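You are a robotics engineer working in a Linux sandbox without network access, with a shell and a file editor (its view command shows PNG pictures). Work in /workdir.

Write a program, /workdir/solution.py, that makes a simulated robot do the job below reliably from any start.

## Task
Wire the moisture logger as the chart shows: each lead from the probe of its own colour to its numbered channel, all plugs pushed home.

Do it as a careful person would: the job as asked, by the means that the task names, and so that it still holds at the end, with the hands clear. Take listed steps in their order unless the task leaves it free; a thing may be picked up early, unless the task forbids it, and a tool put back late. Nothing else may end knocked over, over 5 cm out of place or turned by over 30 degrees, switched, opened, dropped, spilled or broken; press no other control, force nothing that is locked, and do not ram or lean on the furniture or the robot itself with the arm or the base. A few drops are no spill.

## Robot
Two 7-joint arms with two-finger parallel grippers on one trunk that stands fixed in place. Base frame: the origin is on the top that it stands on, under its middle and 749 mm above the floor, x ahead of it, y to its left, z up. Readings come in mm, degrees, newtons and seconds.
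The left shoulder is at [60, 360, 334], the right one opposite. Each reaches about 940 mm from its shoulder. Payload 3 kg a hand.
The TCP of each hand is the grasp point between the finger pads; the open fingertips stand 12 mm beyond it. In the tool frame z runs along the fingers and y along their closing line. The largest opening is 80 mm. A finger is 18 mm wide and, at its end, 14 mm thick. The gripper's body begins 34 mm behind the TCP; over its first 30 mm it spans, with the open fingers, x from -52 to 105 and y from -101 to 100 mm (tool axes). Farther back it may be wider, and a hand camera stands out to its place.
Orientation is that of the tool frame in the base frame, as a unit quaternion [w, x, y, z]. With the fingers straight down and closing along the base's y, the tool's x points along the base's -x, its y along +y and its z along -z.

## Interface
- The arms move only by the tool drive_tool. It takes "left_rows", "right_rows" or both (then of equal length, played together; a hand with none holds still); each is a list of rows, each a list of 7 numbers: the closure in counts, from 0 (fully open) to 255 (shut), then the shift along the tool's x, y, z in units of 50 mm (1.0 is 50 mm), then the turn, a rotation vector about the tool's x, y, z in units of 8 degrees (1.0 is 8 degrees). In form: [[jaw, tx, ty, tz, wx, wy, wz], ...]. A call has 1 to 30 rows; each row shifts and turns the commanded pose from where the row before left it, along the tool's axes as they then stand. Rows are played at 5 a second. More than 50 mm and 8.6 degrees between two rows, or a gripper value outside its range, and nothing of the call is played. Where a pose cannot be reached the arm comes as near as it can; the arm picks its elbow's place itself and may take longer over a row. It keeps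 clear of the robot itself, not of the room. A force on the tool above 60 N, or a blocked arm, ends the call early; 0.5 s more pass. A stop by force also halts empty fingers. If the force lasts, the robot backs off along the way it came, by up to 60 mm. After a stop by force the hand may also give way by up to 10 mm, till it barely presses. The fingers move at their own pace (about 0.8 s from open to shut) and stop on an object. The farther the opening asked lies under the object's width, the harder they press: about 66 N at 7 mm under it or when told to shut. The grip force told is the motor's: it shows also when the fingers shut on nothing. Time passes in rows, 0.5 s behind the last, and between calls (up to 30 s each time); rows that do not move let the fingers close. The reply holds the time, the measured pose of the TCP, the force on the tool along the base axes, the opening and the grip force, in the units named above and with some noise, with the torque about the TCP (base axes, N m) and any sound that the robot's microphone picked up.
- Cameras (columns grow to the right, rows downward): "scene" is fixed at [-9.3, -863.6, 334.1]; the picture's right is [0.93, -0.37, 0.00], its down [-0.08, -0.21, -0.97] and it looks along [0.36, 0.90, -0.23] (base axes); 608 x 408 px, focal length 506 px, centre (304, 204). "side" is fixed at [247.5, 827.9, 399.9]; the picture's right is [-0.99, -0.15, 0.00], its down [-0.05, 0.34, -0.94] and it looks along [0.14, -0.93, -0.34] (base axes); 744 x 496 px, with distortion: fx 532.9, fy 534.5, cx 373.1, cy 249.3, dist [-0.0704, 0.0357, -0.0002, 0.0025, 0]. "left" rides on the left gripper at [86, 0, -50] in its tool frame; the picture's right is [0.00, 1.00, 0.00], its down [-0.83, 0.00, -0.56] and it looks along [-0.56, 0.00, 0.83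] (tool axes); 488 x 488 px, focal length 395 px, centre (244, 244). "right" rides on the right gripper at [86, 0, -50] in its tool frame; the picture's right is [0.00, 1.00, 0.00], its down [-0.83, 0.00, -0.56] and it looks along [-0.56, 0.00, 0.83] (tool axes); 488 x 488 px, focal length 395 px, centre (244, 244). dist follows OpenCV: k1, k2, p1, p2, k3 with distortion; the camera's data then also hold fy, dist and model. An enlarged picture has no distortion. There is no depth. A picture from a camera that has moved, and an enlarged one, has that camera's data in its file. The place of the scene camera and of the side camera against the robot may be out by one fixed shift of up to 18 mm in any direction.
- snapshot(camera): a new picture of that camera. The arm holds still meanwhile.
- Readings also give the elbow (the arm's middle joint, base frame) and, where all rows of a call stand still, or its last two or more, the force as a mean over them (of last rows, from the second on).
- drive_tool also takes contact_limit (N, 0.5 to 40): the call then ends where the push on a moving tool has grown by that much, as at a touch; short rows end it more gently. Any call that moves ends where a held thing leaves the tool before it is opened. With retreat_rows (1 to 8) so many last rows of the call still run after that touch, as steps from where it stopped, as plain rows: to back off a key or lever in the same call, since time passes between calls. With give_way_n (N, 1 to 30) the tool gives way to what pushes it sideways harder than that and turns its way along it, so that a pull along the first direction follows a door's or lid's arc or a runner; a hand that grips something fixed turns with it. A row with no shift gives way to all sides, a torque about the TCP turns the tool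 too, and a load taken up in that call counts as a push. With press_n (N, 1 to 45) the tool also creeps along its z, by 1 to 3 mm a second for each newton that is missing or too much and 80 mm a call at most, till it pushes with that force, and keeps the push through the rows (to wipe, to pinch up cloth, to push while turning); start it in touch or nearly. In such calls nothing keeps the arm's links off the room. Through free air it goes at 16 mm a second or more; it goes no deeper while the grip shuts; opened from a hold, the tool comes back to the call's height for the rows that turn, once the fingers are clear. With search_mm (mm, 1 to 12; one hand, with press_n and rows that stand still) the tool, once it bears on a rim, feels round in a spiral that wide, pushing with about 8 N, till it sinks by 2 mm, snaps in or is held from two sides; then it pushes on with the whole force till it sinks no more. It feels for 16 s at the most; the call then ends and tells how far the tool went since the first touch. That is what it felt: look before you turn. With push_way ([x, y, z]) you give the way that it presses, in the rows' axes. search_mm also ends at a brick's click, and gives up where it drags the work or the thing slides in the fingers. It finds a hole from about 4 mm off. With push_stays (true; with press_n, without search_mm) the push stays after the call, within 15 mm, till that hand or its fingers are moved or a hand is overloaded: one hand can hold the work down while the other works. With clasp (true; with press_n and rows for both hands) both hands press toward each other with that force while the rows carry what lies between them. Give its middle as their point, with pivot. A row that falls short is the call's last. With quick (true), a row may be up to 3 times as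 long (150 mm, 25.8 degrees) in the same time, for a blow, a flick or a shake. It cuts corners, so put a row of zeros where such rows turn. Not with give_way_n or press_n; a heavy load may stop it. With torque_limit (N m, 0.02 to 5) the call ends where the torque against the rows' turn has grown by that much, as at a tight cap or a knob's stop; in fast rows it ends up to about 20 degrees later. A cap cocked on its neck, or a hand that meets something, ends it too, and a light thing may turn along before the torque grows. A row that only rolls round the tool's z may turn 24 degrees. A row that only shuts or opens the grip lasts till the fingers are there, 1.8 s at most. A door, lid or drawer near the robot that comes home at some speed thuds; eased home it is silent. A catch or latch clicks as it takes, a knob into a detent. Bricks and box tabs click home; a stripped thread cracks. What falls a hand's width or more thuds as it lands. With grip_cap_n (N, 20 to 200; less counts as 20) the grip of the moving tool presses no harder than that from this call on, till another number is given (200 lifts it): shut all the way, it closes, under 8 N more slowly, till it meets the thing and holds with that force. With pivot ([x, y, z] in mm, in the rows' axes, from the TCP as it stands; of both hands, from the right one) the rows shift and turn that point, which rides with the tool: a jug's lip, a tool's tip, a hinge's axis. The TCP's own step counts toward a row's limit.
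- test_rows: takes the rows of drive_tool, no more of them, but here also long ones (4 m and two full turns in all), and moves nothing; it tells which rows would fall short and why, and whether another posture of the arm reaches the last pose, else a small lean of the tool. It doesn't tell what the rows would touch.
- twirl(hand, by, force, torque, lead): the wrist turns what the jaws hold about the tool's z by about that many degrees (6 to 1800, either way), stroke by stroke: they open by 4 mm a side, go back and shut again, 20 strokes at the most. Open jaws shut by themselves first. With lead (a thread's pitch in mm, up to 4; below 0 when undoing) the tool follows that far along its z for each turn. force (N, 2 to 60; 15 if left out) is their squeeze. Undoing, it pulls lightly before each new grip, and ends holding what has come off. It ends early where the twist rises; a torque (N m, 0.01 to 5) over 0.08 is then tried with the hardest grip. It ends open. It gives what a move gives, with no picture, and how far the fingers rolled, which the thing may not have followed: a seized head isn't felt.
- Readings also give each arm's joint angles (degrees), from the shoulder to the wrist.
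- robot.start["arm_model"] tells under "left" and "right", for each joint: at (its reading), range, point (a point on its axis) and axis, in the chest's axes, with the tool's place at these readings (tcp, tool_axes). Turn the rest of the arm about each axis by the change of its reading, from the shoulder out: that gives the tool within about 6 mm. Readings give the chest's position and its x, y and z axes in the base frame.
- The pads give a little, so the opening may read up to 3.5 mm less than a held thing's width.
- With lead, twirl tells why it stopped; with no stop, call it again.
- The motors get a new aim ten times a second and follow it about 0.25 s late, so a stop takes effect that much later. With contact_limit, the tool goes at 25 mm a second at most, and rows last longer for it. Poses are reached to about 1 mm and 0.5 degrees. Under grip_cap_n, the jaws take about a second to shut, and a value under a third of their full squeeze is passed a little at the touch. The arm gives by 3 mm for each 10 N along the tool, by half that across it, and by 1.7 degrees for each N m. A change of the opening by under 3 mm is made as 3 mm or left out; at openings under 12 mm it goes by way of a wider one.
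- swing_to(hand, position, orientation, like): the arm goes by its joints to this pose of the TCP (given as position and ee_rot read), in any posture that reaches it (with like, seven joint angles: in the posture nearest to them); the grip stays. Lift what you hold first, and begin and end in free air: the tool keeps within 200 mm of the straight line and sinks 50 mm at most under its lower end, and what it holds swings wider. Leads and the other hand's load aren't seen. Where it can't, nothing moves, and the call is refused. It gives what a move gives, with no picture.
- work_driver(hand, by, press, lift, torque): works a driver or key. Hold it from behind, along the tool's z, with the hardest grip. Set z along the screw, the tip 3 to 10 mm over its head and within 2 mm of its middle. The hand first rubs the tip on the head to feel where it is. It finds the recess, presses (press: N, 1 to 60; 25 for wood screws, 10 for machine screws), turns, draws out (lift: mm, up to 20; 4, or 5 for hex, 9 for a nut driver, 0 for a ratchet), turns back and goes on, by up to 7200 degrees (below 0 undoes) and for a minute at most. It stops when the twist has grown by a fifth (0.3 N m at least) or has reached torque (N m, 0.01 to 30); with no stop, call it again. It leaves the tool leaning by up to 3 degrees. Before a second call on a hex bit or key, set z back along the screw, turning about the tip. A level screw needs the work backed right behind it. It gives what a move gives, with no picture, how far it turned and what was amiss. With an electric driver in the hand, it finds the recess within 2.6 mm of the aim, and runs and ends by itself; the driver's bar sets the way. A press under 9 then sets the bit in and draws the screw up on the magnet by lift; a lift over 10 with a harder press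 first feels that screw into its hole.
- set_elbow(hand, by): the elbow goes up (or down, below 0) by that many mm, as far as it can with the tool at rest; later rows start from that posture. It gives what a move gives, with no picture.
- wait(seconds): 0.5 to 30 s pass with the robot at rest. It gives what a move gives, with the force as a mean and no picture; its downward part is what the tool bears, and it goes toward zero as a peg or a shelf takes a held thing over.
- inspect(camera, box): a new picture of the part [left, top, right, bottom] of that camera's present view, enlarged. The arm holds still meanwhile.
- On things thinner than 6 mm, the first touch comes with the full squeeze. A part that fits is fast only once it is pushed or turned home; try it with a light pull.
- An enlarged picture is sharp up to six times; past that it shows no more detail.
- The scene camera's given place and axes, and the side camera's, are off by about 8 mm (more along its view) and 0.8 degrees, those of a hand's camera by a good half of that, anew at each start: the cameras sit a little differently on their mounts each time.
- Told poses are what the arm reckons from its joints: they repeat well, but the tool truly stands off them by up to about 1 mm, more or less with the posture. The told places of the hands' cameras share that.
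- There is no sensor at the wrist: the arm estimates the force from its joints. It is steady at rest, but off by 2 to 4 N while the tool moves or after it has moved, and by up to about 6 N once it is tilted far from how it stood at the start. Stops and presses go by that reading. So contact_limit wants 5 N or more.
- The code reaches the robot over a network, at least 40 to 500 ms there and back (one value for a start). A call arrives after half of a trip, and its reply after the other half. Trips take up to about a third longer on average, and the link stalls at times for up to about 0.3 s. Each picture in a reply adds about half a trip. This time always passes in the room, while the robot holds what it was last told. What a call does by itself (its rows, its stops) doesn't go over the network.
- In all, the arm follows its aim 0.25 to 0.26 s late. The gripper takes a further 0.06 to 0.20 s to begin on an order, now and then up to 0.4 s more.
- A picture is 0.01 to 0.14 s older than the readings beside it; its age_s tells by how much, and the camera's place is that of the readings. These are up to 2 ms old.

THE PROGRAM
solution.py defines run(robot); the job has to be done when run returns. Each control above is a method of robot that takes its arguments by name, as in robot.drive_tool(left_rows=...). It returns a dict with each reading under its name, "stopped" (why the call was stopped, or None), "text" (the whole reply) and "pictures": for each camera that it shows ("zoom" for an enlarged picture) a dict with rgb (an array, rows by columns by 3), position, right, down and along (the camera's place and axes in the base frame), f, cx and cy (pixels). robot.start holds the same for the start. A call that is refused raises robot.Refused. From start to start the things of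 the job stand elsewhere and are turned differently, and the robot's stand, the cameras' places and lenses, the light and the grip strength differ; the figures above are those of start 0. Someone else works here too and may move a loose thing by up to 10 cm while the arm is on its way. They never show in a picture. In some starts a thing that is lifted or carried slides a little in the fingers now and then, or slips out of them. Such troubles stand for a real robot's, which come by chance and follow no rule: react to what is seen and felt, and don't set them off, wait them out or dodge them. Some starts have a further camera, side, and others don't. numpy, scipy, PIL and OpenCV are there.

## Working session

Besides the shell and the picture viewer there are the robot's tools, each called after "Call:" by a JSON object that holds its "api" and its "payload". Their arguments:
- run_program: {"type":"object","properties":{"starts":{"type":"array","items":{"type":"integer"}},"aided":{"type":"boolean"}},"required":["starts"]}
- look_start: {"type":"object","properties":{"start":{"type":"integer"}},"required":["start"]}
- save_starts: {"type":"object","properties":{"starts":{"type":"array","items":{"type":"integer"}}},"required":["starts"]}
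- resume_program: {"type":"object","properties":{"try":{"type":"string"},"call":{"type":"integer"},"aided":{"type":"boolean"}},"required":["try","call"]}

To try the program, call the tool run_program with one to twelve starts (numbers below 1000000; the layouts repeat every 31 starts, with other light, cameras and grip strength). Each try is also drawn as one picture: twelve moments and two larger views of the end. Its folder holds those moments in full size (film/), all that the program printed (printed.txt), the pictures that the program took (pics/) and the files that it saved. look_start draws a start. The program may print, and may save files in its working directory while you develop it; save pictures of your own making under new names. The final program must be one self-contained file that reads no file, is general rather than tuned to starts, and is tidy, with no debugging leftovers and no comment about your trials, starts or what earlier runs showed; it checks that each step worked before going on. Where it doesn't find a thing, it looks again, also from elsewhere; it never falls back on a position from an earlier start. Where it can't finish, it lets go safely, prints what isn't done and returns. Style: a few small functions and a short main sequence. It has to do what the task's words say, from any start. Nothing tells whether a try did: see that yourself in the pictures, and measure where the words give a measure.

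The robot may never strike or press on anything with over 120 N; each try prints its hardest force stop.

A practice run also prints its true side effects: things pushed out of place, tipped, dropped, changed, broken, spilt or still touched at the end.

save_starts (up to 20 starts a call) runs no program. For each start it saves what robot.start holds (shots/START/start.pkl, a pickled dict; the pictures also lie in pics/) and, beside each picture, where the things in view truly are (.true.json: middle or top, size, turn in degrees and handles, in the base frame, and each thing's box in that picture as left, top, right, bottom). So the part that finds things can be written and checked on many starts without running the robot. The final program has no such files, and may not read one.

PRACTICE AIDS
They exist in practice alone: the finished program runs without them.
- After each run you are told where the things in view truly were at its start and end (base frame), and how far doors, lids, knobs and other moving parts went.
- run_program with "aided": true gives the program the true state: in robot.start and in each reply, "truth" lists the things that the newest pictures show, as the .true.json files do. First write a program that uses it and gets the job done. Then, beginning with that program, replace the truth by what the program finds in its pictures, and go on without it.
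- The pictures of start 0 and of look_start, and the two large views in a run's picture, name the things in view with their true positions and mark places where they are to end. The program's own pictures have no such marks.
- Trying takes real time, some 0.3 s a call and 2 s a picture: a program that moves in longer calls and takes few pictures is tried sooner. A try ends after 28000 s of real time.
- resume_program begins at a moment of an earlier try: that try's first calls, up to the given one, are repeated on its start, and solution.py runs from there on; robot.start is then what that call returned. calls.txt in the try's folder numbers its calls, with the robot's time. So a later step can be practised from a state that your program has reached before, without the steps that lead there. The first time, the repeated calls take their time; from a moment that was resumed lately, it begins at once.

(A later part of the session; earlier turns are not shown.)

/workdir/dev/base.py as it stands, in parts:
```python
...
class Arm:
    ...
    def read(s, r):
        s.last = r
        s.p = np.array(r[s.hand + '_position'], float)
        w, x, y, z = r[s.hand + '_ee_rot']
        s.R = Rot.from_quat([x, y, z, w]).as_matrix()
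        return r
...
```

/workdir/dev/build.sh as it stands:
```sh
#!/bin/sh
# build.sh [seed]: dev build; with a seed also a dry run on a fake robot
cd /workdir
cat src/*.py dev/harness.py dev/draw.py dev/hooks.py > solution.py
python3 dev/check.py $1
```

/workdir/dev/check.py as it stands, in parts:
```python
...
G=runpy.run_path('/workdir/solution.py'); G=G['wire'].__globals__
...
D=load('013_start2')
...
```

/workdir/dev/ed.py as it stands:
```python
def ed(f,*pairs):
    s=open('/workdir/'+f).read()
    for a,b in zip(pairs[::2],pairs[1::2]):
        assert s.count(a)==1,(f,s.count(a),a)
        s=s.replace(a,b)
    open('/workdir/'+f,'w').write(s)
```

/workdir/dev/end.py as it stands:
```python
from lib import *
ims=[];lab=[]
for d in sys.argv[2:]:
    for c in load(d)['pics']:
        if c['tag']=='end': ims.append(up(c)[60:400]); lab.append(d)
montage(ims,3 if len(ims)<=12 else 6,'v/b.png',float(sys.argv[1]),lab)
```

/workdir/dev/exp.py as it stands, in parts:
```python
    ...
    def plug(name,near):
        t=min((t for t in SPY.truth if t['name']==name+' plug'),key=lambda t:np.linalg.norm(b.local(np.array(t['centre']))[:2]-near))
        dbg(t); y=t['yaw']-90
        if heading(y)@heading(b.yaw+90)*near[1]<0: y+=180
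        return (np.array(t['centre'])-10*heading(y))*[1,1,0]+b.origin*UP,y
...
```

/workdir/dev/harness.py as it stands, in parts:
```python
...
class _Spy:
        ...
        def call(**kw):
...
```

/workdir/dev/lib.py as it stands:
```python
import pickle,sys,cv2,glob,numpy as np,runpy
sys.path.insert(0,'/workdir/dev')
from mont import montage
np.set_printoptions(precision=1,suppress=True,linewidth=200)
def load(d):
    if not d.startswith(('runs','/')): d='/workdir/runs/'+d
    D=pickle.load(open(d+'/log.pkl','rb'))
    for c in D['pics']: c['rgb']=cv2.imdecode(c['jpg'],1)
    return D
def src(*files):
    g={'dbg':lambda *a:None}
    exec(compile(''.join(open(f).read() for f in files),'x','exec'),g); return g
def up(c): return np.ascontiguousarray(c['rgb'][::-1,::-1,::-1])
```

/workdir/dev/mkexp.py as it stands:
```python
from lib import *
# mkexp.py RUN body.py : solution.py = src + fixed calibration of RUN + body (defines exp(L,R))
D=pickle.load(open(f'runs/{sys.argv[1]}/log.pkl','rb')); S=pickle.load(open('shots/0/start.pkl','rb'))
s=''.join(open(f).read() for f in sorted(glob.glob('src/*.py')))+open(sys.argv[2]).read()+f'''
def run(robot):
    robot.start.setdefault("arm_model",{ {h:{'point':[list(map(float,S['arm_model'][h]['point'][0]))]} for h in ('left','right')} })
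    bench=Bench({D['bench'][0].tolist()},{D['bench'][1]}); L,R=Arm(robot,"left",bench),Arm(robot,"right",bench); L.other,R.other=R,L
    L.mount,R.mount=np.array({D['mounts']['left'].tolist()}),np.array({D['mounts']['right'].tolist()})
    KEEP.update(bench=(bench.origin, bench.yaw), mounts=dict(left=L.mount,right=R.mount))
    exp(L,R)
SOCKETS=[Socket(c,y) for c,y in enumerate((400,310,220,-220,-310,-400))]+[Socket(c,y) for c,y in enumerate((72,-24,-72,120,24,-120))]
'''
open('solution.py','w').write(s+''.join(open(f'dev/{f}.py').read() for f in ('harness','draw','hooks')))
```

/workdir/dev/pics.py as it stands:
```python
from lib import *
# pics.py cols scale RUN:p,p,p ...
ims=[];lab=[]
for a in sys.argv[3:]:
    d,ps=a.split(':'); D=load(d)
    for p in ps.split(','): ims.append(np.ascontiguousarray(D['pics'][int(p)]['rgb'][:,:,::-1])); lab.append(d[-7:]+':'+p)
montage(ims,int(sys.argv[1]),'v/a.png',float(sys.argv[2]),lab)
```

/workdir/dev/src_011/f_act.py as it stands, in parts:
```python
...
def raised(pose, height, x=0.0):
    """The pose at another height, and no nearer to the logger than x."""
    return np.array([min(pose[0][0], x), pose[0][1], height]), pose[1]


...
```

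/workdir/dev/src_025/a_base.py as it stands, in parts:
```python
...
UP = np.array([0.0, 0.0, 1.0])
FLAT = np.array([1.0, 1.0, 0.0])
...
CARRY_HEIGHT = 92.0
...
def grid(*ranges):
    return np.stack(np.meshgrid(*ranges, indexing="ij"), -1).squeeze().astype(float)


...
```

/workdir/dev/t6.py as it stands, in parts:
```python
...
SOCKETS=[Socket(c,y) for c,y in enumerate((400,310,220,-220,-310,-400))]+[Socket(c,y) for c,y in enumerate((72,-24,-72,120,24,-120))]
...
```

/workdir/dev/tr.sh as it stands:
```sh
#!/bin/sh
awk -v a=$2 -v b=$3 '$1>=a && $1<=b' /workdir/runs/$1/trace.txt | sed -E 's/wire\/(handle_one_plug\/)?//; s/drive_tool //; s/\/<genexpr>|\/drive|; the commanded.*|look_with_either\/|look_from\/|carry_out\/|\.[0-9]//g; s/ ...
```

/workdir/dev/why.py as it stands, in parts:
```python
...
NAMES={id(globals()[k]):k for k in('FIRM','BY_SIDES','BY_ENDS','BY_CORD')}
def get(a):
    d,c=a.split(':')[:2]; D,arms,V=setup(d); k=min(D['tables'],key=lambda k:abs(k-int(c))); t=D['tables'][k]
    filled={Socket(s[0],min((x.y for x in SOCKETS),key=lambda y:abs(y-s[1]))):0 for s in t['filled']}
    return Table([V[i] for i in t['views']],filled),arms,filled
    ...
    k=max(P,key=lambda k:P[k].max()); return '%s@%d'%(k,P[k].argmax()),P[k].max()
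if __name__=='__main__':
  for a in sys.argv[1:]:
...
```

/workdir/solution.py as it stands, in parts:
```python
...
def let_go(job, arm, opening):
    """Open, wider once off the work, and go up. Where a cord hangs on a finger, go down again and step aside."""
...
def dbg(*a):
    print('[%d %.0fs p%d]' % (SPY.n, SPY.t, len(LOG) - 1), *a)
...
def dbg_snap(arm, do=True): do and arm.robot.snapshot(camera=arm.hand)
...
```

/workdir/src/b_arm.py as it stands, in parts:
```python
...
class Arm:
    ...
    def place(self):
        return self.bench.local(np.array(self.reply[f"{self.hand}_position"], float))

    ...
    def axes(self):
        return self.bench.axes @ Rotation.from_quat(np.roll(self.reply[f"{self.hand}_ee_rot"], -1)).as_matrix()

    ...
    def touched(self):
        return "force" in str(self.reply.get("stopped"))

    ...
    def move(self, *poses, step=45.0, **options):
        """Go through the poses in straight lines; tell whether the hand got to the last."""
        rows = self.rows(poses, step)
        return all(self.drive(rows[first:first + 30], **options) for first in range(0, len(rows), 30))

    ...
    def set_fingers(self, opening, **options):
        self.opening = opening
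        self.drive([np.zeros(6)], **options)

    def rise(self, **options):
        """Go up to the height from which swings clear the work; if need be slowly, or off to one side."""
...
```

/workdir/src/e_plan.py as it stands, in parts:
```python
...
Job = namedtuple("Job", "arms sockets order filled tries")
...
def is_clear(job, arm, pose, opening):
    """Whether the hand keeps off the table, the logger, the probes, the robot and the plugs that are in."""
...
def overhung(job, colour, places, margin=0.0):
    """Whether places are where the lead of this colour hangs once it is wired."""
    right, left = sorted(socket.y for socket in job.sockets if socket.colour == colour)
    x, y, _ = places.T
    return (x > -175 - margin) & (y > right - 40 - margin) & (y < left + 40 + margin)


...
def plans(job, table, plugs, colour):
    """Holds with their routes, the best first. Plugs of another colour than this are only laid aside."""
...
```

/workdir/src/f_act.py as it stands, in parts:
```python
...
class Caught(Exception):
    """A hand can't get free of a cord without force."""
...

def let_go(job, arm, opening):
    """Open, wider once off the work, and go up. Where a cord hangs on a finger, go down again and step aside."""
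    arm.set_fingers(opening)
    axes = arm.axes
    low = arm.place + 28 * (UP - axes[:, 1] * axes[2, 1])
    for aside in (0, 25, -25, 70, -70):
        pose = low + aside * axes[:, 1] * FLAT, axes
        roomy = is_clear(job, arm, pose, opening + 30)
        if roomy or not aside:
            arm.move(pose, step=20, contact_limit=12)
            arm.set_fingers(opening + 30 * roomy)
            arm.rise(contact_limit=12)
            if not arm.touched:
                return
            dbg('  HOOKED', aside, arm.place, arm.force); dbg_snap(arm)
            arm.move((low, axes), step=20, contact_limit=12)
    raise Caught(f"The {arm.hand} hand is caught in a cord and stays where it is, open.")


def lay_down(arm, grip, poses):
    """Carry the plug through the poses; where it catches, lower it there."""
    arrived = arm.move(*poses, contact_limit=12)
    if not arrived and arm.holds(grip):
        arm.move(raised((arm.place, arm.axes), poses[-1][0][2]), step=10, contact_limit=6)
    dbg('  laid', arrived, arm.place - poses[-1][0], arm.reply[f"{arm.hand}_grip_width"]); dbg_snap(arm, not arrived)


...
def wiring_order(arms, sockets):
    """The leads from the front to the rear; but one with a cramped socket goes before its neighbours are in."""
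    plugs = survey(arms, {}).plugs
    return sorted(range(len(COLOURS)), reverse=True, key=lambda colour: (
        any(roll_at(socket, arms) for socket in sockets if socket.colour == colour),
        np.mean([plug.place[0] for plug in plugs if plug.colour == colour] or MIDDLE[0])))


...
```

```bash
cd /workdir && python3 - <<'EOF'
import sys,pickle; sys.path.insert(0,'dev')
from ed import ed
S=pickle.load(open('shots/0/start.pkl','rb')); print(S.keys(), S.get('stopped'), 'force on the tool' in S['text'])
ed('src/b_arm.py','''return "force" in str(self.reply.get("stopped"))''','''return self.reply["stopped"] and "force on the tool" in self.reply["text"]''')
EOF
cat > dev/plan1.py <<'EOF'
from why import *
# plan1.py RUN:call[:colour]
def job_of(a):
    T,arms,filled=get(a); D=pickle.load(open(f"runs/{a.split(':')[0]}/log.pkl",'rb'))
    T0=get(a.split(':')[0]+':0')[0] if 'order' not in D else None; G['survey']=lambda *x:T0
    return T,Job(arms,SOCKETS,D.get('order') or wiring_order(arms,SOCKETS),filled,[])
def tell(h,r): return '%s%s %d %s%s %s l%d f%d -> %s t%d'%('rygbwk'[h.plug.colour],h.plug.place[:2].round(),h.plug.yaw,NAMES[id(h.grip)],h.behind or '',h.arm.hand[0],h.lean,h.flip,r[-1][0][:2].round(),Rotation.from_matrix(r[-1][1]@r[0][1].T).as_rotvec(degrees=True)[2])
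if __name__=='__main__':
  for a in sys.argv[1:]:
    T,job=job_of(a); t=time.time()
    c='rygbwk'.index(a.split(':')[2]) if a.count(':')>1 else next(c for c in job.order if sum(s.colour==c for s in job.filled)<2)
    n=sum(any(overhung(job,k,p.place) for k in job.order[:job.order.index(p.colour)]) for p in T.plugs)
    print(a,''.join('rygbwk'[c] for c in job.order),'blockers',n)
    for p in T.plugs:
        if p.colour==c or overhung(job,c,p.place):
            t=time.time(); x=next(plans(job,T,[p],c),None); print('   ',tell(*x) if x else ('NONE','rygbwk'[p.colour],p.place.round(),round(p.yaw)),'%.0fs'%(time.time()-t))
EOF
sh dev/build.sh; (python3 dev/plan1.py $(for s in 0 1 2 4 6 7 8 9 10 11 12 13; do echo 023_start$s:0; done) > /tmp/p1.txt &  python3 dev/plan1.py $(for s in 14 15 16 17 18 19 20 21 22 23 24 25; do echo 025_start$s:0; done) > /tmp/p2.txt; wait); cat /tmp/p1.txt /tmp/p2.txt | tr -s ' '
```

```text
dict_keys(['stopped', 'text', 't', 'left_position', 'left_ee_rot', 'left_ft_force', 'left_torque', 'left_grip_width', 'left_grip_force', 'left_joint angles', 'left_elbow', 'right_position', 'right_ee_rot', 'right_ft_force', 'right_torque', 'right_grip_width', 'right_grip_force', 'right_joint angles', 'right_elbow', 'chest position', 'chest axes', 'pictures', 'arm_model']) None False
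unused ['os']
023_start0:0 grwbky blockers 2
 r[-101. 136.] 103 BY_SIDES r l34 f180 -> [-275. 100.] t-51 2s
 g[ -16. -194.] -80 BY_ENDS l l18 f180 -> [-131. -40.] t0 2s
 g[-77. 311.] 112 BY_ENDS r l18 f0 -> [-140. 280.] t-56 2s
 w[-150. 165.] 60 BY_SIDES r l0 f0 -> [-275. 100.] t0 2s
023_start1:0 kgwrby blockers 5
 r[-173. -253.] -105 BY_SIDES l l34 f180 -> [-230. -200.] t0 2s
 g[-104. -300.] -132 BY_SIDES l l0 f0 -> [-125. 0.] t94 2s
 w[-114. -189.] -108 BY_SIDES l l0 f0 -> [-260. 140.] t53 1s
 k[-198. -312.] -85 BY_CORD135 r l0 f0 -> [-235. -67.] t8 2s
 k[-228. 203.] 94 FIRM l l8 f180 -> [ -59. -120.] t-94 0s
023_start2:0 gwrbky blockers 2
 g[ -55. -205.] -110 BY_ENDS l l18 f180 -> [-170. -300.] t0 1s
 g[-54. 303.] 90 BY_ENDS r l18 f0 -> [-140. 360.] t0 1s
 w[-90. 238.] 127 BY_SIDES r l34 f180 -> [-125. 320.] t-94 1s
023_start4:0 gwrbky blockers 1
 g[-124. 230.] 85 BY_ENDS r l0 f0 -> [-200. 300.] t0 2s
 g[ -38. -256.] -86 BY_ENDS l l18 f0 -> [-140. -360.] t0 2s
023_start6:0 grwbky blockers 1
 g[ -35. -256.] -87 BY_ENDS l l18 f0 -> [-155. -220.] t0 1s
 g[-20. 246.] 91 BY_ENDS r l18 f0 -> [-140. 160.] t0 1s
023_start7:0 gwrbky blockers 3
 r[-155. 169.] 108 BY_ENDS r l0 f0 -> [-200. 100.] t-54 1s
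 g[ -67. -330.] -122 BY_ENDS r l18 f0 -> [-155. -400.] t94 2s
 g[-67. 164.] 99 BY_ENDS l l0 f180 -> [-200. 100.] t0 1s
 w[-108. 242.] 48 BY_SIDES r l0 f0 -> [-125. 300.] t0 2s
023_start8:0 gwrbyk blockers 3
 r[-90. 249.] 134 BY_SIDES r l16 f180 -> [-155. 300.] t0 1s
 g[ -64. -177.] -24 FIRM l l16 f0 -> [-59. -72.] t24 0s
 g[-42. 284.] 91 BY_ENDS r l34 f180 -> [-155. 300.] t0 1s
 w[-138. 182.] 94 BY_SIDES r l0 f0 -> [-200. 120.] t0 1s
023_start9:0 rgbwky blockers 4
 r[-91. 360.] 128 FIRM l l-16 f180 -> [-52. 400.] t-128 0s
 r[ -52. -134.] -99 BY_ENDS l l18 f0 -> [-140. -60.] t0 1s
 g[-68. 239.] 110 BY_ENDS r l0 f180 -> [-200. 140.] t-55 1s
 b[-165. 163.] 111 BY_SIDES r l0 f0 -> [-200. 120.] t-55 1s
 w[-130. 207.] 92 BY_SIDES r l0 f0 -> [-200. 140.] t0 2s
023_start10:0 kgwrby blockers 5
 r[-155. -165.] -88 BY_SIDES r l0 f180 -> [-245. -180.] t0 2s
 g[ -47. -389.] -108 BY_ENDS l l34 f180 -> [-245. -160.] t94 2s
 b[-156. -282.] -78 BY_ENDS l l34 f180 -> [-245. -200.] t0 2s
 w[-127. -255.] -108 BY_SIDES l l0 f0 -> [-245. -200.] t54 1s
 k[-178. -375.] -82 BY_ENDS l l34 f180 -> [-209. -219.] t0 3s
 k[-247. 140.] 98 BY_ENDS l l34 f180 -> [-290. 80.] t0 2s
023_start11:0 grwbyk blockers 3
 g[-22. 259.] 94 BY_ENDS r l18 f0 -> [-155. 180.] t0 3s
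 g[ -60. -255.] -100 BY_ENDS r l0 f0 -> [-185. -20.] t0 5s
 b[-129. 239.] 116 BY_ENDS r l0 f0 -> [-200. 180.] t-58 2s
023_start12:0 gwrbky blockers 2
 r[-149. 259.] 90 BY_SIDES r l0 f0 -> [-200. 140.] t0 2s
 g[-41. 236.] 131 BY_ENDS r l34 f180 -> [-202. 166.] t-94 2s
 g[ -73. -226.] -91 BY_ENDS l l0 f0 -> [-155. -300.] t0 2s
 w[-93. 252.] 56 BY_ENDS r l0 f180 -> [-160. 323.] t0 2s
023_start13:0 wgrkby blockers 3
 r[ -98. -250.] -103 BY_ENDS l l18 f0 -> [-260. -140.] t0 2s
 g[-109. -161.] -118 BY_ENDS l l0 f0 -> [-245. -80.] t59 2s
 w[-98. 216.] 105 BY_ENDS r l0 f180 -> [-200. 220.] t-52 2s
 w[ -14. -287.] -80 BY_ENDS r l18 f0 -> [-161. -100.] t0 2s
025_start14:0 gwrbyk blockers 2
 g[ -77. -276.] -61 BY_ENDS r l0 f180 -> [-185. -60.] t0 3s
 g[-38. 205.] 122 BY_ENDS r l18 f0 -> [-170. 0.] t-61 1s
 w[-109. 208.] 87 BY_SIDES r l0 f0 -> [-260. 120.] t0 2s
025_start15:0 gwrbky blockers 3
 r[-21. 144.] 70 BY_ENDS l l34 f180 -> [-206. 0.] t0 1s
 g[-13. 263.] 80 BY_ENDS r l18 f0 -> [-161. 100.] t0 2s
 g[ -27. -233.] -77 BY_ENDS r l18 f0 -> [-125. -240.] t0 2s
 w[-113. 172.] 91 BY_SIDES r l0 f0 -> [-215. 180.] t0 1s
025_start16:0 gwrbyk blockers 2
 g[ -38. -281.] -80 BY_ENDS l l18 f180 -> [-155. -160.] t0 2s
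 g[-48. 229.] 101 BY_ENDS r l18 f0 -> [-200. 140.] t0 2s
 w[-126. 231.] 91 BY_ENDS r l0 f0 -> [-125. 300.] t0 2s
025_start17:0 gwrbky blockers 2
 r[-160. 207.] 31 BY_SIDES r l0 f0 -> [-245. 180.] t0 1s
 g[-44. 184.] 108 BY_ENDS r l34 f180 -> [-125. 160.] t-54 1s
 g[ -56. -303.] -68 BY_ENDS r l18 f0 -> [-140. -200.] t0 2s
025_start18:0 grwbky blockers 3
 r[-133. 129.] 80 BY_ENDS r l0 f0 -> [-215. 120.] t0 1s
 g[ -17. -144.] -84 BY_ENDS l l34 f180 -> [-221. -20.] t0 1s
 ('NONE', 'g', array([-23., 332., 6.]), 55) 0s
 w[-118. 226.] 88 BY_ENDS r l0 f0 -> [-215. 140.] t0 2s
025_start19:0 gwrkby blockers 3
 r[-147. 241.] 82 BY_SIDES r l0 f0 -> [-170. 300.] t0 1s
 g[ -72. -132.] -57 BY_ENDS l l18 f0 -> [-170. 0.] t0 2s
 g[-62. 304.] 134 BY_SIDES r l16 f180 -> [-155. 320.] t-94 1s
 w[-98. 179.] 62 BY_SIDES l l34 f180 -> [-245. 140.] t0 2s
025_start20:0 rgbwky blockers 4
 r[ -58. -242.] -116 BY_ENDS r l18 f0 -> [-125. -120.] t95 2s
 r[-30. 262.] 89 BY_ENDS r l18 f0 -> [-155. 220.] t0 1s
 g[-95. 374.] 68 BY_ENDS r l18 f180 -> [-200. 340.] t0 1s
 b[-43. 156.] 77 BY_ENDS l l18 f0 -> [-200. 180.] t0 1s
 w[-96. 287.] 84 BY_ENDS r l0 f180 -> [-200. 260.] t0 1s
025_start21:0 gwrbky blockers 2
 r[-157. 240.] 68 BY_SIDES r l0 f0 -> [-170. 300.] t0 1s
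 g[-29. 221.] 72 BY_ENDS r l34 f180 -> [-131. 202.] t0 1s
 g[ -39. -287.] -101 BY_ENDS r l18 f0 -> [-140. -200.] t94 2s
025_start22:0 gwrbky blockers 2
 r[-159. 248.] 83 BY_SIDES r l0 f0 -> [-200. 80.] t0 2s
 g[ -36. -353.] -108 BY_ENDS l l34 f180 -> [-155. -360.] t54 1s
 g[-57. 137.] 55 BY_ENDS r l34 f180 -> [-220. 83.] t0 2s
025_start23:0 gwrbky blockers 2
 r[-125. -88.] -60 BY_SIDES l l0 f0 -> [-290. -20.] t0 3s
 g[ -73. -173.] -94 BY_ENDS l l0 f0 -> [-125. -180.] t0 3s
 g[-29. 338.] 101 BY_ENDS r l34 f180 -> [-125. 280.] t-50 4s
 w[-13. 177.] 79 BY_ENDS r l18 f180 -> [-131. 300.] t0 3s
025_start24:0 gwrbyk blockers 0
 g[-52. 143.] 110 BY_ENDS r l18 f0 -> [-125. 60.] t-55 2s
 g[ -86. -351.] -122 BY_ENDS r l0 f0 -> [-185. -400.] t94 1s
025_start25:0 grwkby blockers 3
 r[-147. 159.] 92 BY_SIDES r l0 f0 -> [-230. 160.] t0 2s
 g[-39. 334.] 81 BY_ENDS r l18 f0 -> [-125. 420.] t0 1s
 g[ -39. -134.] -114 BY_ENDS l l34 f180 -> [-190. -123.] t57 1s
```

```bash
cd /workdir && cat > /tmp/body.py <<'EOF'
def exp(L,R):
    job=Job([L,R],SOCKETS,list(range(6)),{s:0 for s in SOCKETS if s.y in (220,-310,400,-120,-220,310,72)},[])
    try: let_go(job,R,25)
    except Caught as e: print(e)
    dbg('done',R.place,R.force); dbg_snap(R)
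EOF
python3 dev/mkexp.py 025_start17 /tmp/body.py && python3 -c "import ast;ast.parse(open('solution.py').read())"; grep -n "" runs/025_start17/calls.txt | sed -n '488,495p' | cut -c1-150
```

```text
488:488 1177.3 s drive_tool
489:489 1179.8 s drive_tool
490:490 1181.3 s drive_tool
491:491 1181.8 s snapshot
492:492 1184.7 s drive_tool
493:493 1189.1 s drive_tool
494:494 1190.9 s drive_tool
495:495 1192.4 s drive_tool
```

Call:
{"api": "resume_program", "payload": {"try": "025_start17", "call": 491, "aided": true}}

```text
start 17: the program ran to its end; ended at 1219 s after 17 calls; force stops 0; side effects: mp red lead is still touched; picture: runs/026_start17/film.png
truly, at the start (base frame, mm): red lead middle [281.0, -85.0, -2.0]; red plug middle [341.0, 151.0, 2.0], turned -62.0 degrees; red plug middle [377.0, -321.0, 2.0], turned -126.0 degrees; yellow lead middle [188.0, 14.0, -3.0]; yellow plug middle [198.0, 271.0, 2.0], turned 176.0 degrees; yellow plug middle [183.0, -248.0, 2.0], turned 23.0 degrees; green lead middle [468.0, -115.0, -3.0]; green plug middle [445.0, 138.0, 2.0], turned -158.0 degrees; green plug middle [479.0, -363.0, 2.0], turned 27.0 degrees; blue lead middle [313.0, -64.0, -3.0]; blue plug middle [294.0, 203.0, 2.0], turned -176.0 degrees; blue plug middle [335.0, -331.0, 2.0], turned 5.0 degrees; white lead middle [422.0, 51.0, -3.0]; white plug middle [437.0, 312.0, 2.0], turned -17.0 degrees; white plug middle [373.0, -195.0, 2.0], turned 142.0 degrees; black lead middle [232.0, -114.0, -2.0]
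truly, at the end (base frame, mm): red lead middle [412.0, 133.0, 45.0]; red plug middle [470.0, 349.0, 43.0], turned -84.0 degrees; red plug middle [495.0, 22.0, 43.0], turned -84.0 degrees; yellow lead middle [300.0, 93.0, 11.0]; yellow plug middle [477.0, 259.0, 43.0], turned 98.0 degrees; yellow plug middle [194.0, -146.0, 2.0], turned 172.0 degrees; green lead middle [380.0, -15.0, 6.0]; green plug middle [484.0, 170.0, 43.0], turned 92.0 degrees; green plug middle [450.0, -256.0, 2.0], turned -147.0 degrees; blue lead middle [350.0, -111.0, 7.0]; blue plug middle [295.0, 143.0, 2.0], turned 1.0 degrees; blue plug middle [517.0, -269.0, 43.0], turned 154.0 degrees; white lead middle [373.0, -232.0, 6.0]; white plug middle [394.0, 8.0, 2.0], turned -8.0 degrees; white plug middle [524.0, -359.0, 43.0], turned -86.0 degrees; black lead middle [313.0, -269.0, 7.0]
```

```bash
cd /workdir && cat runs/026_start17/out.txt; sh dev/tr.sh 026_start17 0 30 170; python3 dev/pics.py 3 0.9 025_start17:77,78,79 026_start17:0,1,2; ls runs/026_start17/film
```

```text
[4 1192s p-1]   HOOKED 0 [-116.5   54.1  109.8] [ 1.2  2.5 -5.8]
[9 1203s p0]   HOOKED 25 [-137.1   60.6   97.3] [ 3.4  3.2 -5.5]
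[14 1214s p1]   HOOKED 70 [-177.6   68.5   77.8] [ 9.8  2.1 -6.9]
The right hand is caught in a cord and stays where it is, open.
[16 1218s p2] done [-115.5   55.1   56.2] [-1.9 -0.3 -1. ]
real 84 s, cpu 1 s
1 1184 right exp/let_go/set_fingers posit=[389,-1,20] ft_fo=[0,-1,-0] grip_=24 joint=[62,30,-12,129,-4,33,-30]
2 1186 right exp/let_go/move posit=[386,-4,43] ft_fo=[-0,1,-3] grip_=24 joint=[62,26,-12,130,-5,36,-30]
3 1188 right exp/let_go/set_fingers posit=[386,-4,43] ft_fo=[-1,0,-2] grip_=54 joint=[62,26,-12,130,-5,36,-30]
4 1192 right exp/let_go/rise/move posit=[386,-3,104] ft_fo=[1,2,-5] grip_=54 joint=[62,18,-12,131,-6,44,-31] stopped in row 2 (right hand): the force on the tool changed 
5 1192 snapshot None exp/let_go/dbg_snap  pic 0
6 1196 right exp/let_go/move posit=[389,-1,49] ft_fo=[-1,-1,-2] grip_=54 joint=[61,25,-11,130,-7,36,-28]
7 1198 right exp/let_go/move posit=[364,0,47] ft_fo=[0,-2,-1] grip_=54 joint=[62,24,-10,133,-6,35,-26]
8 1199 right exp/let_go/set_fingers posit=[364,0,47] ft_fo=[0,-2,-1] grip_=54 joint=[62,24,-10,133,-6,35,-26]
9 1202 right exp/let_go/rise/move posit=[365,1,91] ft_fo=[3,3,-5] grip_=55 joint=[62,18,-10,133,-7,40,-27] stopped in row 2 (right hand): the force on the tool changed by
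10 1202 snapshot None exp/let_go/dbg_snap  pic 1
11 1206 right exp/let_go/move posit=[388,-2,49] ft_fo=[-0,-0,0] grip_=54 joint=[60,25,-10,130,-7,37,-28]
12 1210 right exp/let_go/move posit=[321,4,47] ft_fo=[6,1,-3] grip_=55 joint=[64,22,-7,136,-7,34,-22]
13 1211 right exp/let_go/set_fingers posit=[321,5,47] ft_fo=[6,1,-3] grip_=55 joint=[64,22,-7,136,-7,35,-22]
14 1213 right exp/let_go/rise/move posit=[324,6,72] ft_fo=[9,2,-6] grip_=56 joint=[62,18,-6,136,-6,38,-25] stopped in row 1 (right hand): the force on the tool changed by
15 1213 snapshot None exp/let_go/dbg_snap  pic 2
16 1218 right exp/let_go/move posit=[387,-2,50] ft_fo=[-1,-0,-1] grip_=54 joint=[59,25,-9,130,-8,36,-27]
17 1218 snapshot None exp/dbg_snap  pic 3
00_0s.png
01_35s.png
02_71s.png
03_107s.png
04_154s.png
05_235s.png
06_383s.png
07_568s.png
08_739s.png
09_890s.png
10_1042s.png
11_1219s.png
```

View /workdir/v/a.png

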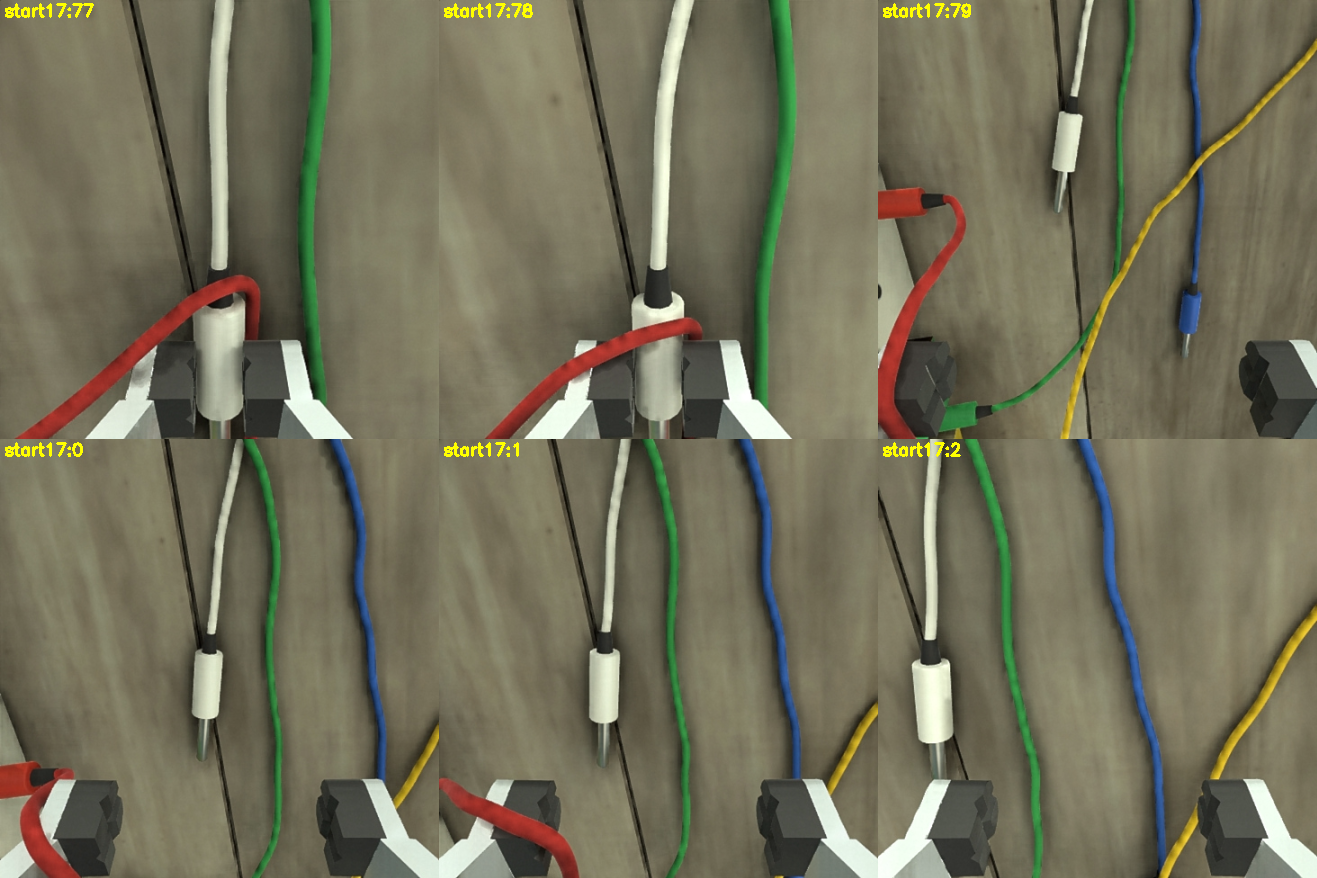

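```bash
cd /workdir && python3 - <<'EOF'
import sys; sys.path.insert(0,'dev')
s=open('src/f_act.py').read()
a,b=s.index('def let_go'),s.index('def lay_down')
s=s[:a]+'''def let_go(job, arm, opening):
    """Open, wider once off the work, and go up. Where a cord hangs on a finger, go down again and step aside."""
    arm.set_fingers(opening)
    across = arm.axes[:, 1]
    low = arm.place + 28 * (UP - across * across[2]), arm.axes
    for aside in (0, 25, -25, 70, -70, 130, -130):
        way = [low, (low[0] + aside * across * FLAT, low[1])]
        if not is_clear(job, arm, way[1], opening + 30):
            way = [low, *(raised(pose, CARRY_HEIGHT) for pose in way)]
        if arm.move(*way, step=20, contact_limit=12):
            arm.set_fingers(opening + 30)
        arm.rise(contact_limit=12)
        if not arm.touched:
            return
        dbg('  HOOKED', aside, arm.place, arm.force); dbg_snap(arm)
        arm.move(*way[-2::-1], step=20, contact_limit=12)
    raise Caught(f"The {arm.hand} hand is caught in a cord and stays where it is, open.")


'''+s[b:]
open('src/f_act.py','w').write(s)
EOF
python3 dev/mkexp.py 025_start17 /tmp/body.py
```

```text
(no output)
```

Call:
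{"api": "resume_program", "payload": {"try": "025_start17", "call": 491, "aided": true}}

```text
start 17: the program ran to its end; ended at 1262 s after 31 calls; force stops 0; side effects: mp red lead is still touched; picture: runs/027_start17/film.png
truly, at the start (base frame, mm): red lead middle [281.0, -85.0, -2.0]; red plug middle [341.0, 151.0, 2.0], turned -62.0 degrees; red plug middle [377.0, -321.0, 2.0], turned -126.0 degrees; yellow lead middle [188.0, 14.0, -3.0]; yellow plug middle [198.0, 271.0, 2.0], turned 176.0 degrees; yellow plug middle [183.0, -248.0, 2.0], turned 23.0 degrees; green lead middle [468.0, -115.0, -3.0]; green plug middle [445.0, 138.0, 2.0], turned -158.0 degrees; green plug middle [479.0, -363.0, 2.0], turned 27.0 degrees; blue lead middle [313.0, -64.0, -3.0]; blue plug middle [294.0, 203.0, 2.0], turned -176.0 degrees; blue plug middle [335.0, -331.0, 2.0], turned 5.0 degrees; white lead middle [422.0, 51.0, -3.0]; white plug middle [437.0, 312.0, 2.0], turned -17.0 degrees; white plug middle [373.0, -195.0, 2.0], turned 142.0 degrees; black lead middle [232.0, -114.0, -2.0]
truly, at the end (base frame, mm): red lead middle [423.0, 135.0, 52.0]; red plug middle [470.0, 349.0, 43.0], turned -84.0 degrees; red plug middle [495.0, 22.0, 43.0], turned -84.0 degrees; yellow lead middle [300.0, 94.0, 11.0]; yellow plug middle [477.0, 259.0, 43.0], turned 96.0 degrees; yellow plug middle [195.0, -145.0, 2.0], turned 173.0 degrees; green lead middle [380.0, -15.0, 6.0]; green plug middle [484.0, 170.0, 43.0], turned 92.0 degrees; green plug middle [450.0, -256.0, 2.0], turned -147.0 degrees; blue lead middle [350.0, -111.0, 7.0]; blue plug middle [295.0, 143.0, 2.0], turned 1.0 degrees; blue plug middle [517.0, -269.0, 43.0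], turned 154.0 degrees; white lead middle [373.0, -232.0, 6.0]; white plug middle [394.0, 8.0, 2.0], turned -8.0 degrees; white plug middle [524.0, -359.0, 43.0], turned -86.0 degrees; black lead middle [313.0, -269.0, 7.0]
```

```bash
cd /workdir && cat runs/027_start17/out.txt; python3 dev/pics.py 4 0.7 027_start17:0,1,2,3
```

```text
[4 1192s p-1]   HOOKED 0 [-116.9   53.8  108.2] [ 2.   2.4 -6.9]
[9 1203s p0]   HOOKED 25 [-136.9   60.5  100. ] [ 3.7  2.2 -6.8]
[14 1214s p1]   HOOKED -25 [-90.6  53.3 111.2] [-0.2  4.2 -4.7]
[19 1226s p2]   HOOKED 70 [-177.4   68.8   67. ] [ 5.5  2.7 -5.4]
[22 1236s p3]   HOOKED -70 [-59.4  50.9  88.1] [-4.4  3.  -3.6]
[25 1246s p4]   HOOKED 130 [-180.6   67.9   53.4] [ 6.2  2.7 -4.2]
[28 1256s p5]   HOOKED -130 [-58.8  50.5  88. ] [-4.   3.4 -6.5]
The right hand is caught in a cord and stays where it is, open.
[30 1261s p6] done [-111.9   56.    54.4] [ 1.5 -0.4 -2.2]
real 182 s, cpu 1 s
```

```bash
cd /workdir && python3 dev/pics.py 4 0.7 027_start17:0,1,2,3,4,5,6,7; sh dev/tr.sh 027_start17 19 30 170; python3 dev/end.py 1.0 027_start17
```

```text
19 1225 right exp/let_go/rise/move posit=[324,6,61] ft_fo=[5,3,-5] grip_=56 joint=[60,20,-5,136,-7,37,-25] stopped in row 1 (right hand): the force on the tool changed by
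20 1225 snapshot None exp/let_go/dbg_snap  pic 3
21 1230 right exp/let_go/move posit=[387,-2,49] ft_fo=[-1,-0,-1] grip_=55 joint=[57,25,-7,130,-9,36,-26]
22 1235 right exp/let_go/move posit=[443,-2,82] ft_fo=[-4,2,-3] grip_=54 joint=[52,25,-7,123,-8,44,-34] stopped in row 7 (right hand): the force on the tool changed by as
23 1235 snapshot None exp/let_go/dbg_snap  pic 4
24 1241 right exp/let_go/move posit=[391,-1,49] ft_fo=[-0,-2,-0] grip_=55 joint=[55,25,-6,129,-11,37,-25]
25 1245 right exp/let_go/move posit=[321,5,47] ft_fo=[6,3,-4] grip_=56 joint=[58,22,-2,136,-10,35,-21] stopped in row 6 (right hand): the force on the tool changed by as 
26 1245 snapshot None exp/let_go/dbg_snap  pic 5
27 1250 right exp/let_go/move posit=[388,-3,47] ft_fo=[0,-0,-2] grip_=55 joint=[54,25,-4,130,-11,36,-25]
28 1255 right exp/let_go/move posit=[444,-2,82] ft_fo=[-4,3,-6] grip_=54 joint=[49,25,-4,122,-9,44,-33] stopped in row 7 (right hand): the force on the tool changed by as
29 1255 snapshot None exp/let_go/dbg_snap  pic 6
30 1261 right exp/let_go/move posit=[391,-1,48] ft_fo=[1,-0,-2] grip_=55 joint=[52,25,-3,129,-13,37,-24]Traceback (most recent call last):
  File "/workdir/dev/end.py", line 6, in <module>
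    montage(ims,3 if len(ims)<=12 else 6,'v/b.png',float(sys.argv[1]),lab)
    ~~~~~~~^^^^^^^^^^^^^^^^^^^^^^^^^^^^^^^^^^^^^^^^^^^^^^^^^^^^^^^^^^^^^^^
  File "/workdir/dev/mont.py", line 4, in montage
    h=max(i.shape[0] for i in ims); w=max(i.shape[1] for i in ims)
ValueError: max() iterable argument is empty
```

View /workdir/v/a.png

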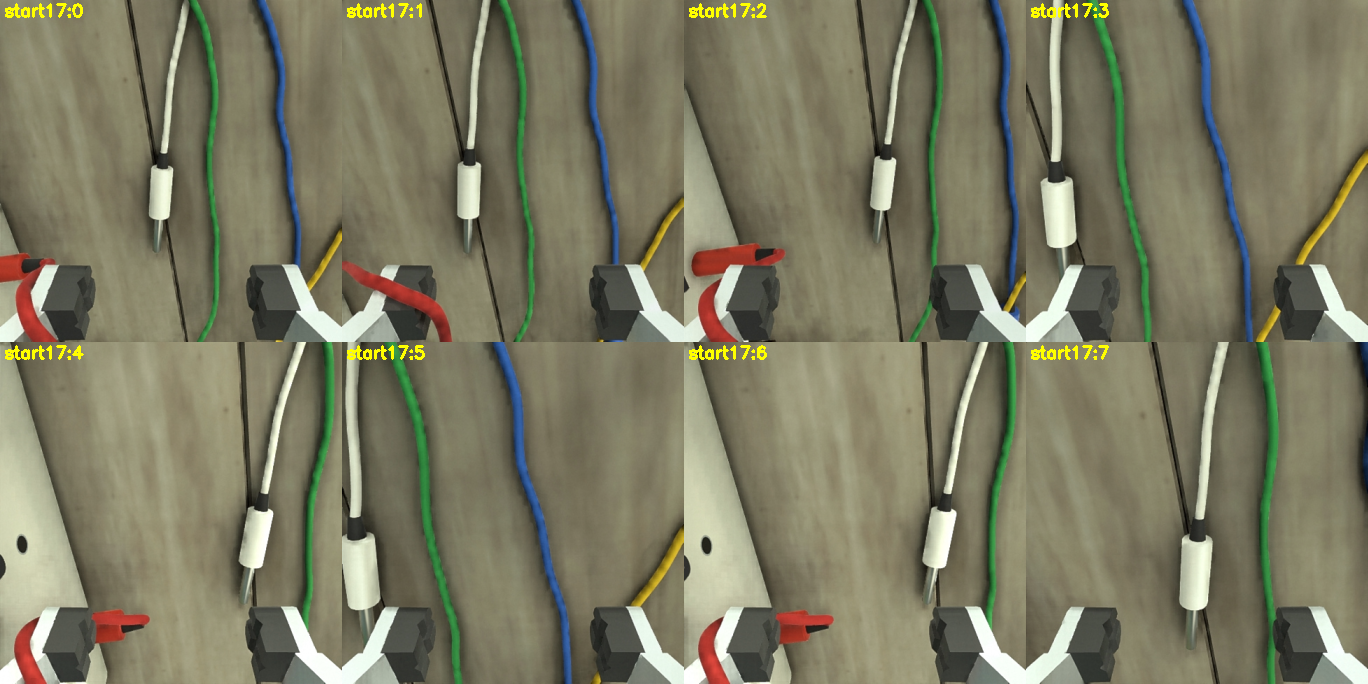

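```bash
cd /workdir && python3 - <<'EOF'
import sys; sys.path.insert(0,'dev')
from ed import ed
ed('src/f_act.py','''    for aside in (0, 25, -25, 70, -70, 130, -130):
        way = [low, (low[0] + aside * across * FLAT, low[1])]
''','''    for aside in grid([0, 50], [0, 70, -70, 140, -140], 0).reshape(-1, 3):
        way = [low, (low[0] + aside, low[1])]
''')
EOF
python3 dev/mkexp.py 025_start17 /tmp/body.py
```

```text
(no output)
```

Call:
{"api": "resume_program", "payload": {"try": "025_start17", "call": 491, "aided": true}}

```text
start 17: the program ran to its end; ended at 1215 s after 10 calls; force stops 0; side effects: none; picture: runs/028_start17/film.png
truly, at the start (base frame, mm): red lead middle [281.0, -85.0, -2.0]; red plug middle [341.0, 151.0, 2.0], turned -62.0 degrees; red plug middle [377.0, -321.0, 2.0], turned -126.0 degrees; yellow lead middle [188.0, 14.0, -3.0]; yellow plug middle [198.0, 271.0, 2.0], turned 176.0 degrees; yellow plug middle [183.0, -248.0, 2.0], turned 23.0 degrees; green lead middle [468.0, -115.0, -3.0]; green plug middle [445.0, 138.0, 2.0], turned -158.0 degrees; green plug middle [479.0, -363.0, 2.0], turned 27.0 degrees; blue lead middle [313.0, -64.0, -3.0]; blue plug middle [294.0, 203.0, 2.0], turned -176.0 degrees; blue plug middle [335.0, -331.0, 2.0], turned 5.0 degrees; white lead middle [422.0, 51.0, -3.0]; white plug middle [437.0, 312.0, 2.0], turned -17.0 degrees; white plug middle [373.0, -195.0, 2.0], turned 142.0 degrees; black lead middle [232.0, -114.0, -2.0]
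truly, at the end (base frame, mm): red lead middle [410.0, 135.0, 45.0]; red plug middle [470.0, 349.0, 43.0], turned -84.0 degrees; red plug middle [495.0, 22.0, 43.0], turned -86.0 degrees; yellow lead middle [300.0, 92.0, 10.0]; yellow plug middle [477.0, 259.0, 43.0], turned 96.0 degrees; yellow plug middle [194.0, -147.0, 2.0], turned 173.0 degrees; green lead middle [380.0, -15.0, 6.0]; green plug middle [484.0, 170.0, 43.0], turned 92.0 degrees; green plug middle [450.0, -256.0, 2.0], turned -147.0 degrees; blue lead middle [350.0, -111.0, 7.0]; blue plug middle [295.0, 143.0, 2.0], turned 1.0 degrees; blue plug middle [517.0, -269.0, 43.0], turned 153.0 degrees; white lead middle [373.0, -232.0, 6.0]; white plug middle [394.0, 8.0, 2.0], turned -8.0 degrees; white plug middle [524.0, -359.0, 43.0], turned -86.0 degrees; black lead middle [313.0, -269.0, 7.0]
```

```bash
cd /workdir && cat runs/028_start17/out.txt
```

```text
[4 1192s p-1]   HOOKED [0. 0. 0.] [-116.9   53.8  108.2] [ 2.   2.4 -6.9]
[9 1214s p0] done [-114.3  126.6  340.4] [ 1.3 -2.5 -2.6]
real 49 s, cpu 0 s
```

```bash
cd /workdir && python3 - <<'EOF'
import sys; sys.path.insert(0,'dev')
from ed import ed
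ed('src/f_act.py','''    for aside in grid([0, 50], [0, 70, -70, 140, -140], 0).reshape(-1, 3):
        way = [low, (low[0] + aside, low[1])]
''','''    for aside in grid([0, -60 - arm.place[0]], [0, 70, -70, 140, -140], 0).reshape(-1, 3):
        way = [low, (low[0] + aside, low[1])]
''')
EOF
sh dev/build.sh 3 && tail -5 /tmp/fake/out.txt && cp -r src dev/src_029
```

```text
Still running in the background as job /tmp/bash_jobs.1000/2625a85e959f (pid 8050).
```

```bash
cd /workdir && wc -l /tmp/fake/out.txt; grep -c "\] plan" /tmp/fake/out.txt; tail -3 /tmp/fake/out.txt; grep -c HOOKED /tmp/fake/out.txt; kill -- -$(cat /tmp/bash_jobs.1000/2625a85e959f/pid); cat /tmp/bash_jobs.1000/2625a85e959f/stderr; cp -r src dev/src_029
```

```text
570 /tmp/fake/out.txt
130
[3731 0s p700]  close 0 11 green (-55,-206,-110) BY_ENDS  right lean 18 flip 180 cost 3.3 -> (-125,-20) sock -72
[3737 0s p700]   took [ 0.   0.  -1.5] 0
[3750 0s p704] plan 0 10 white (-90,239,127) BY_SIDES  right lean 0 flip 0 cost 4.0 -> (-125,320) sock 24
0
```

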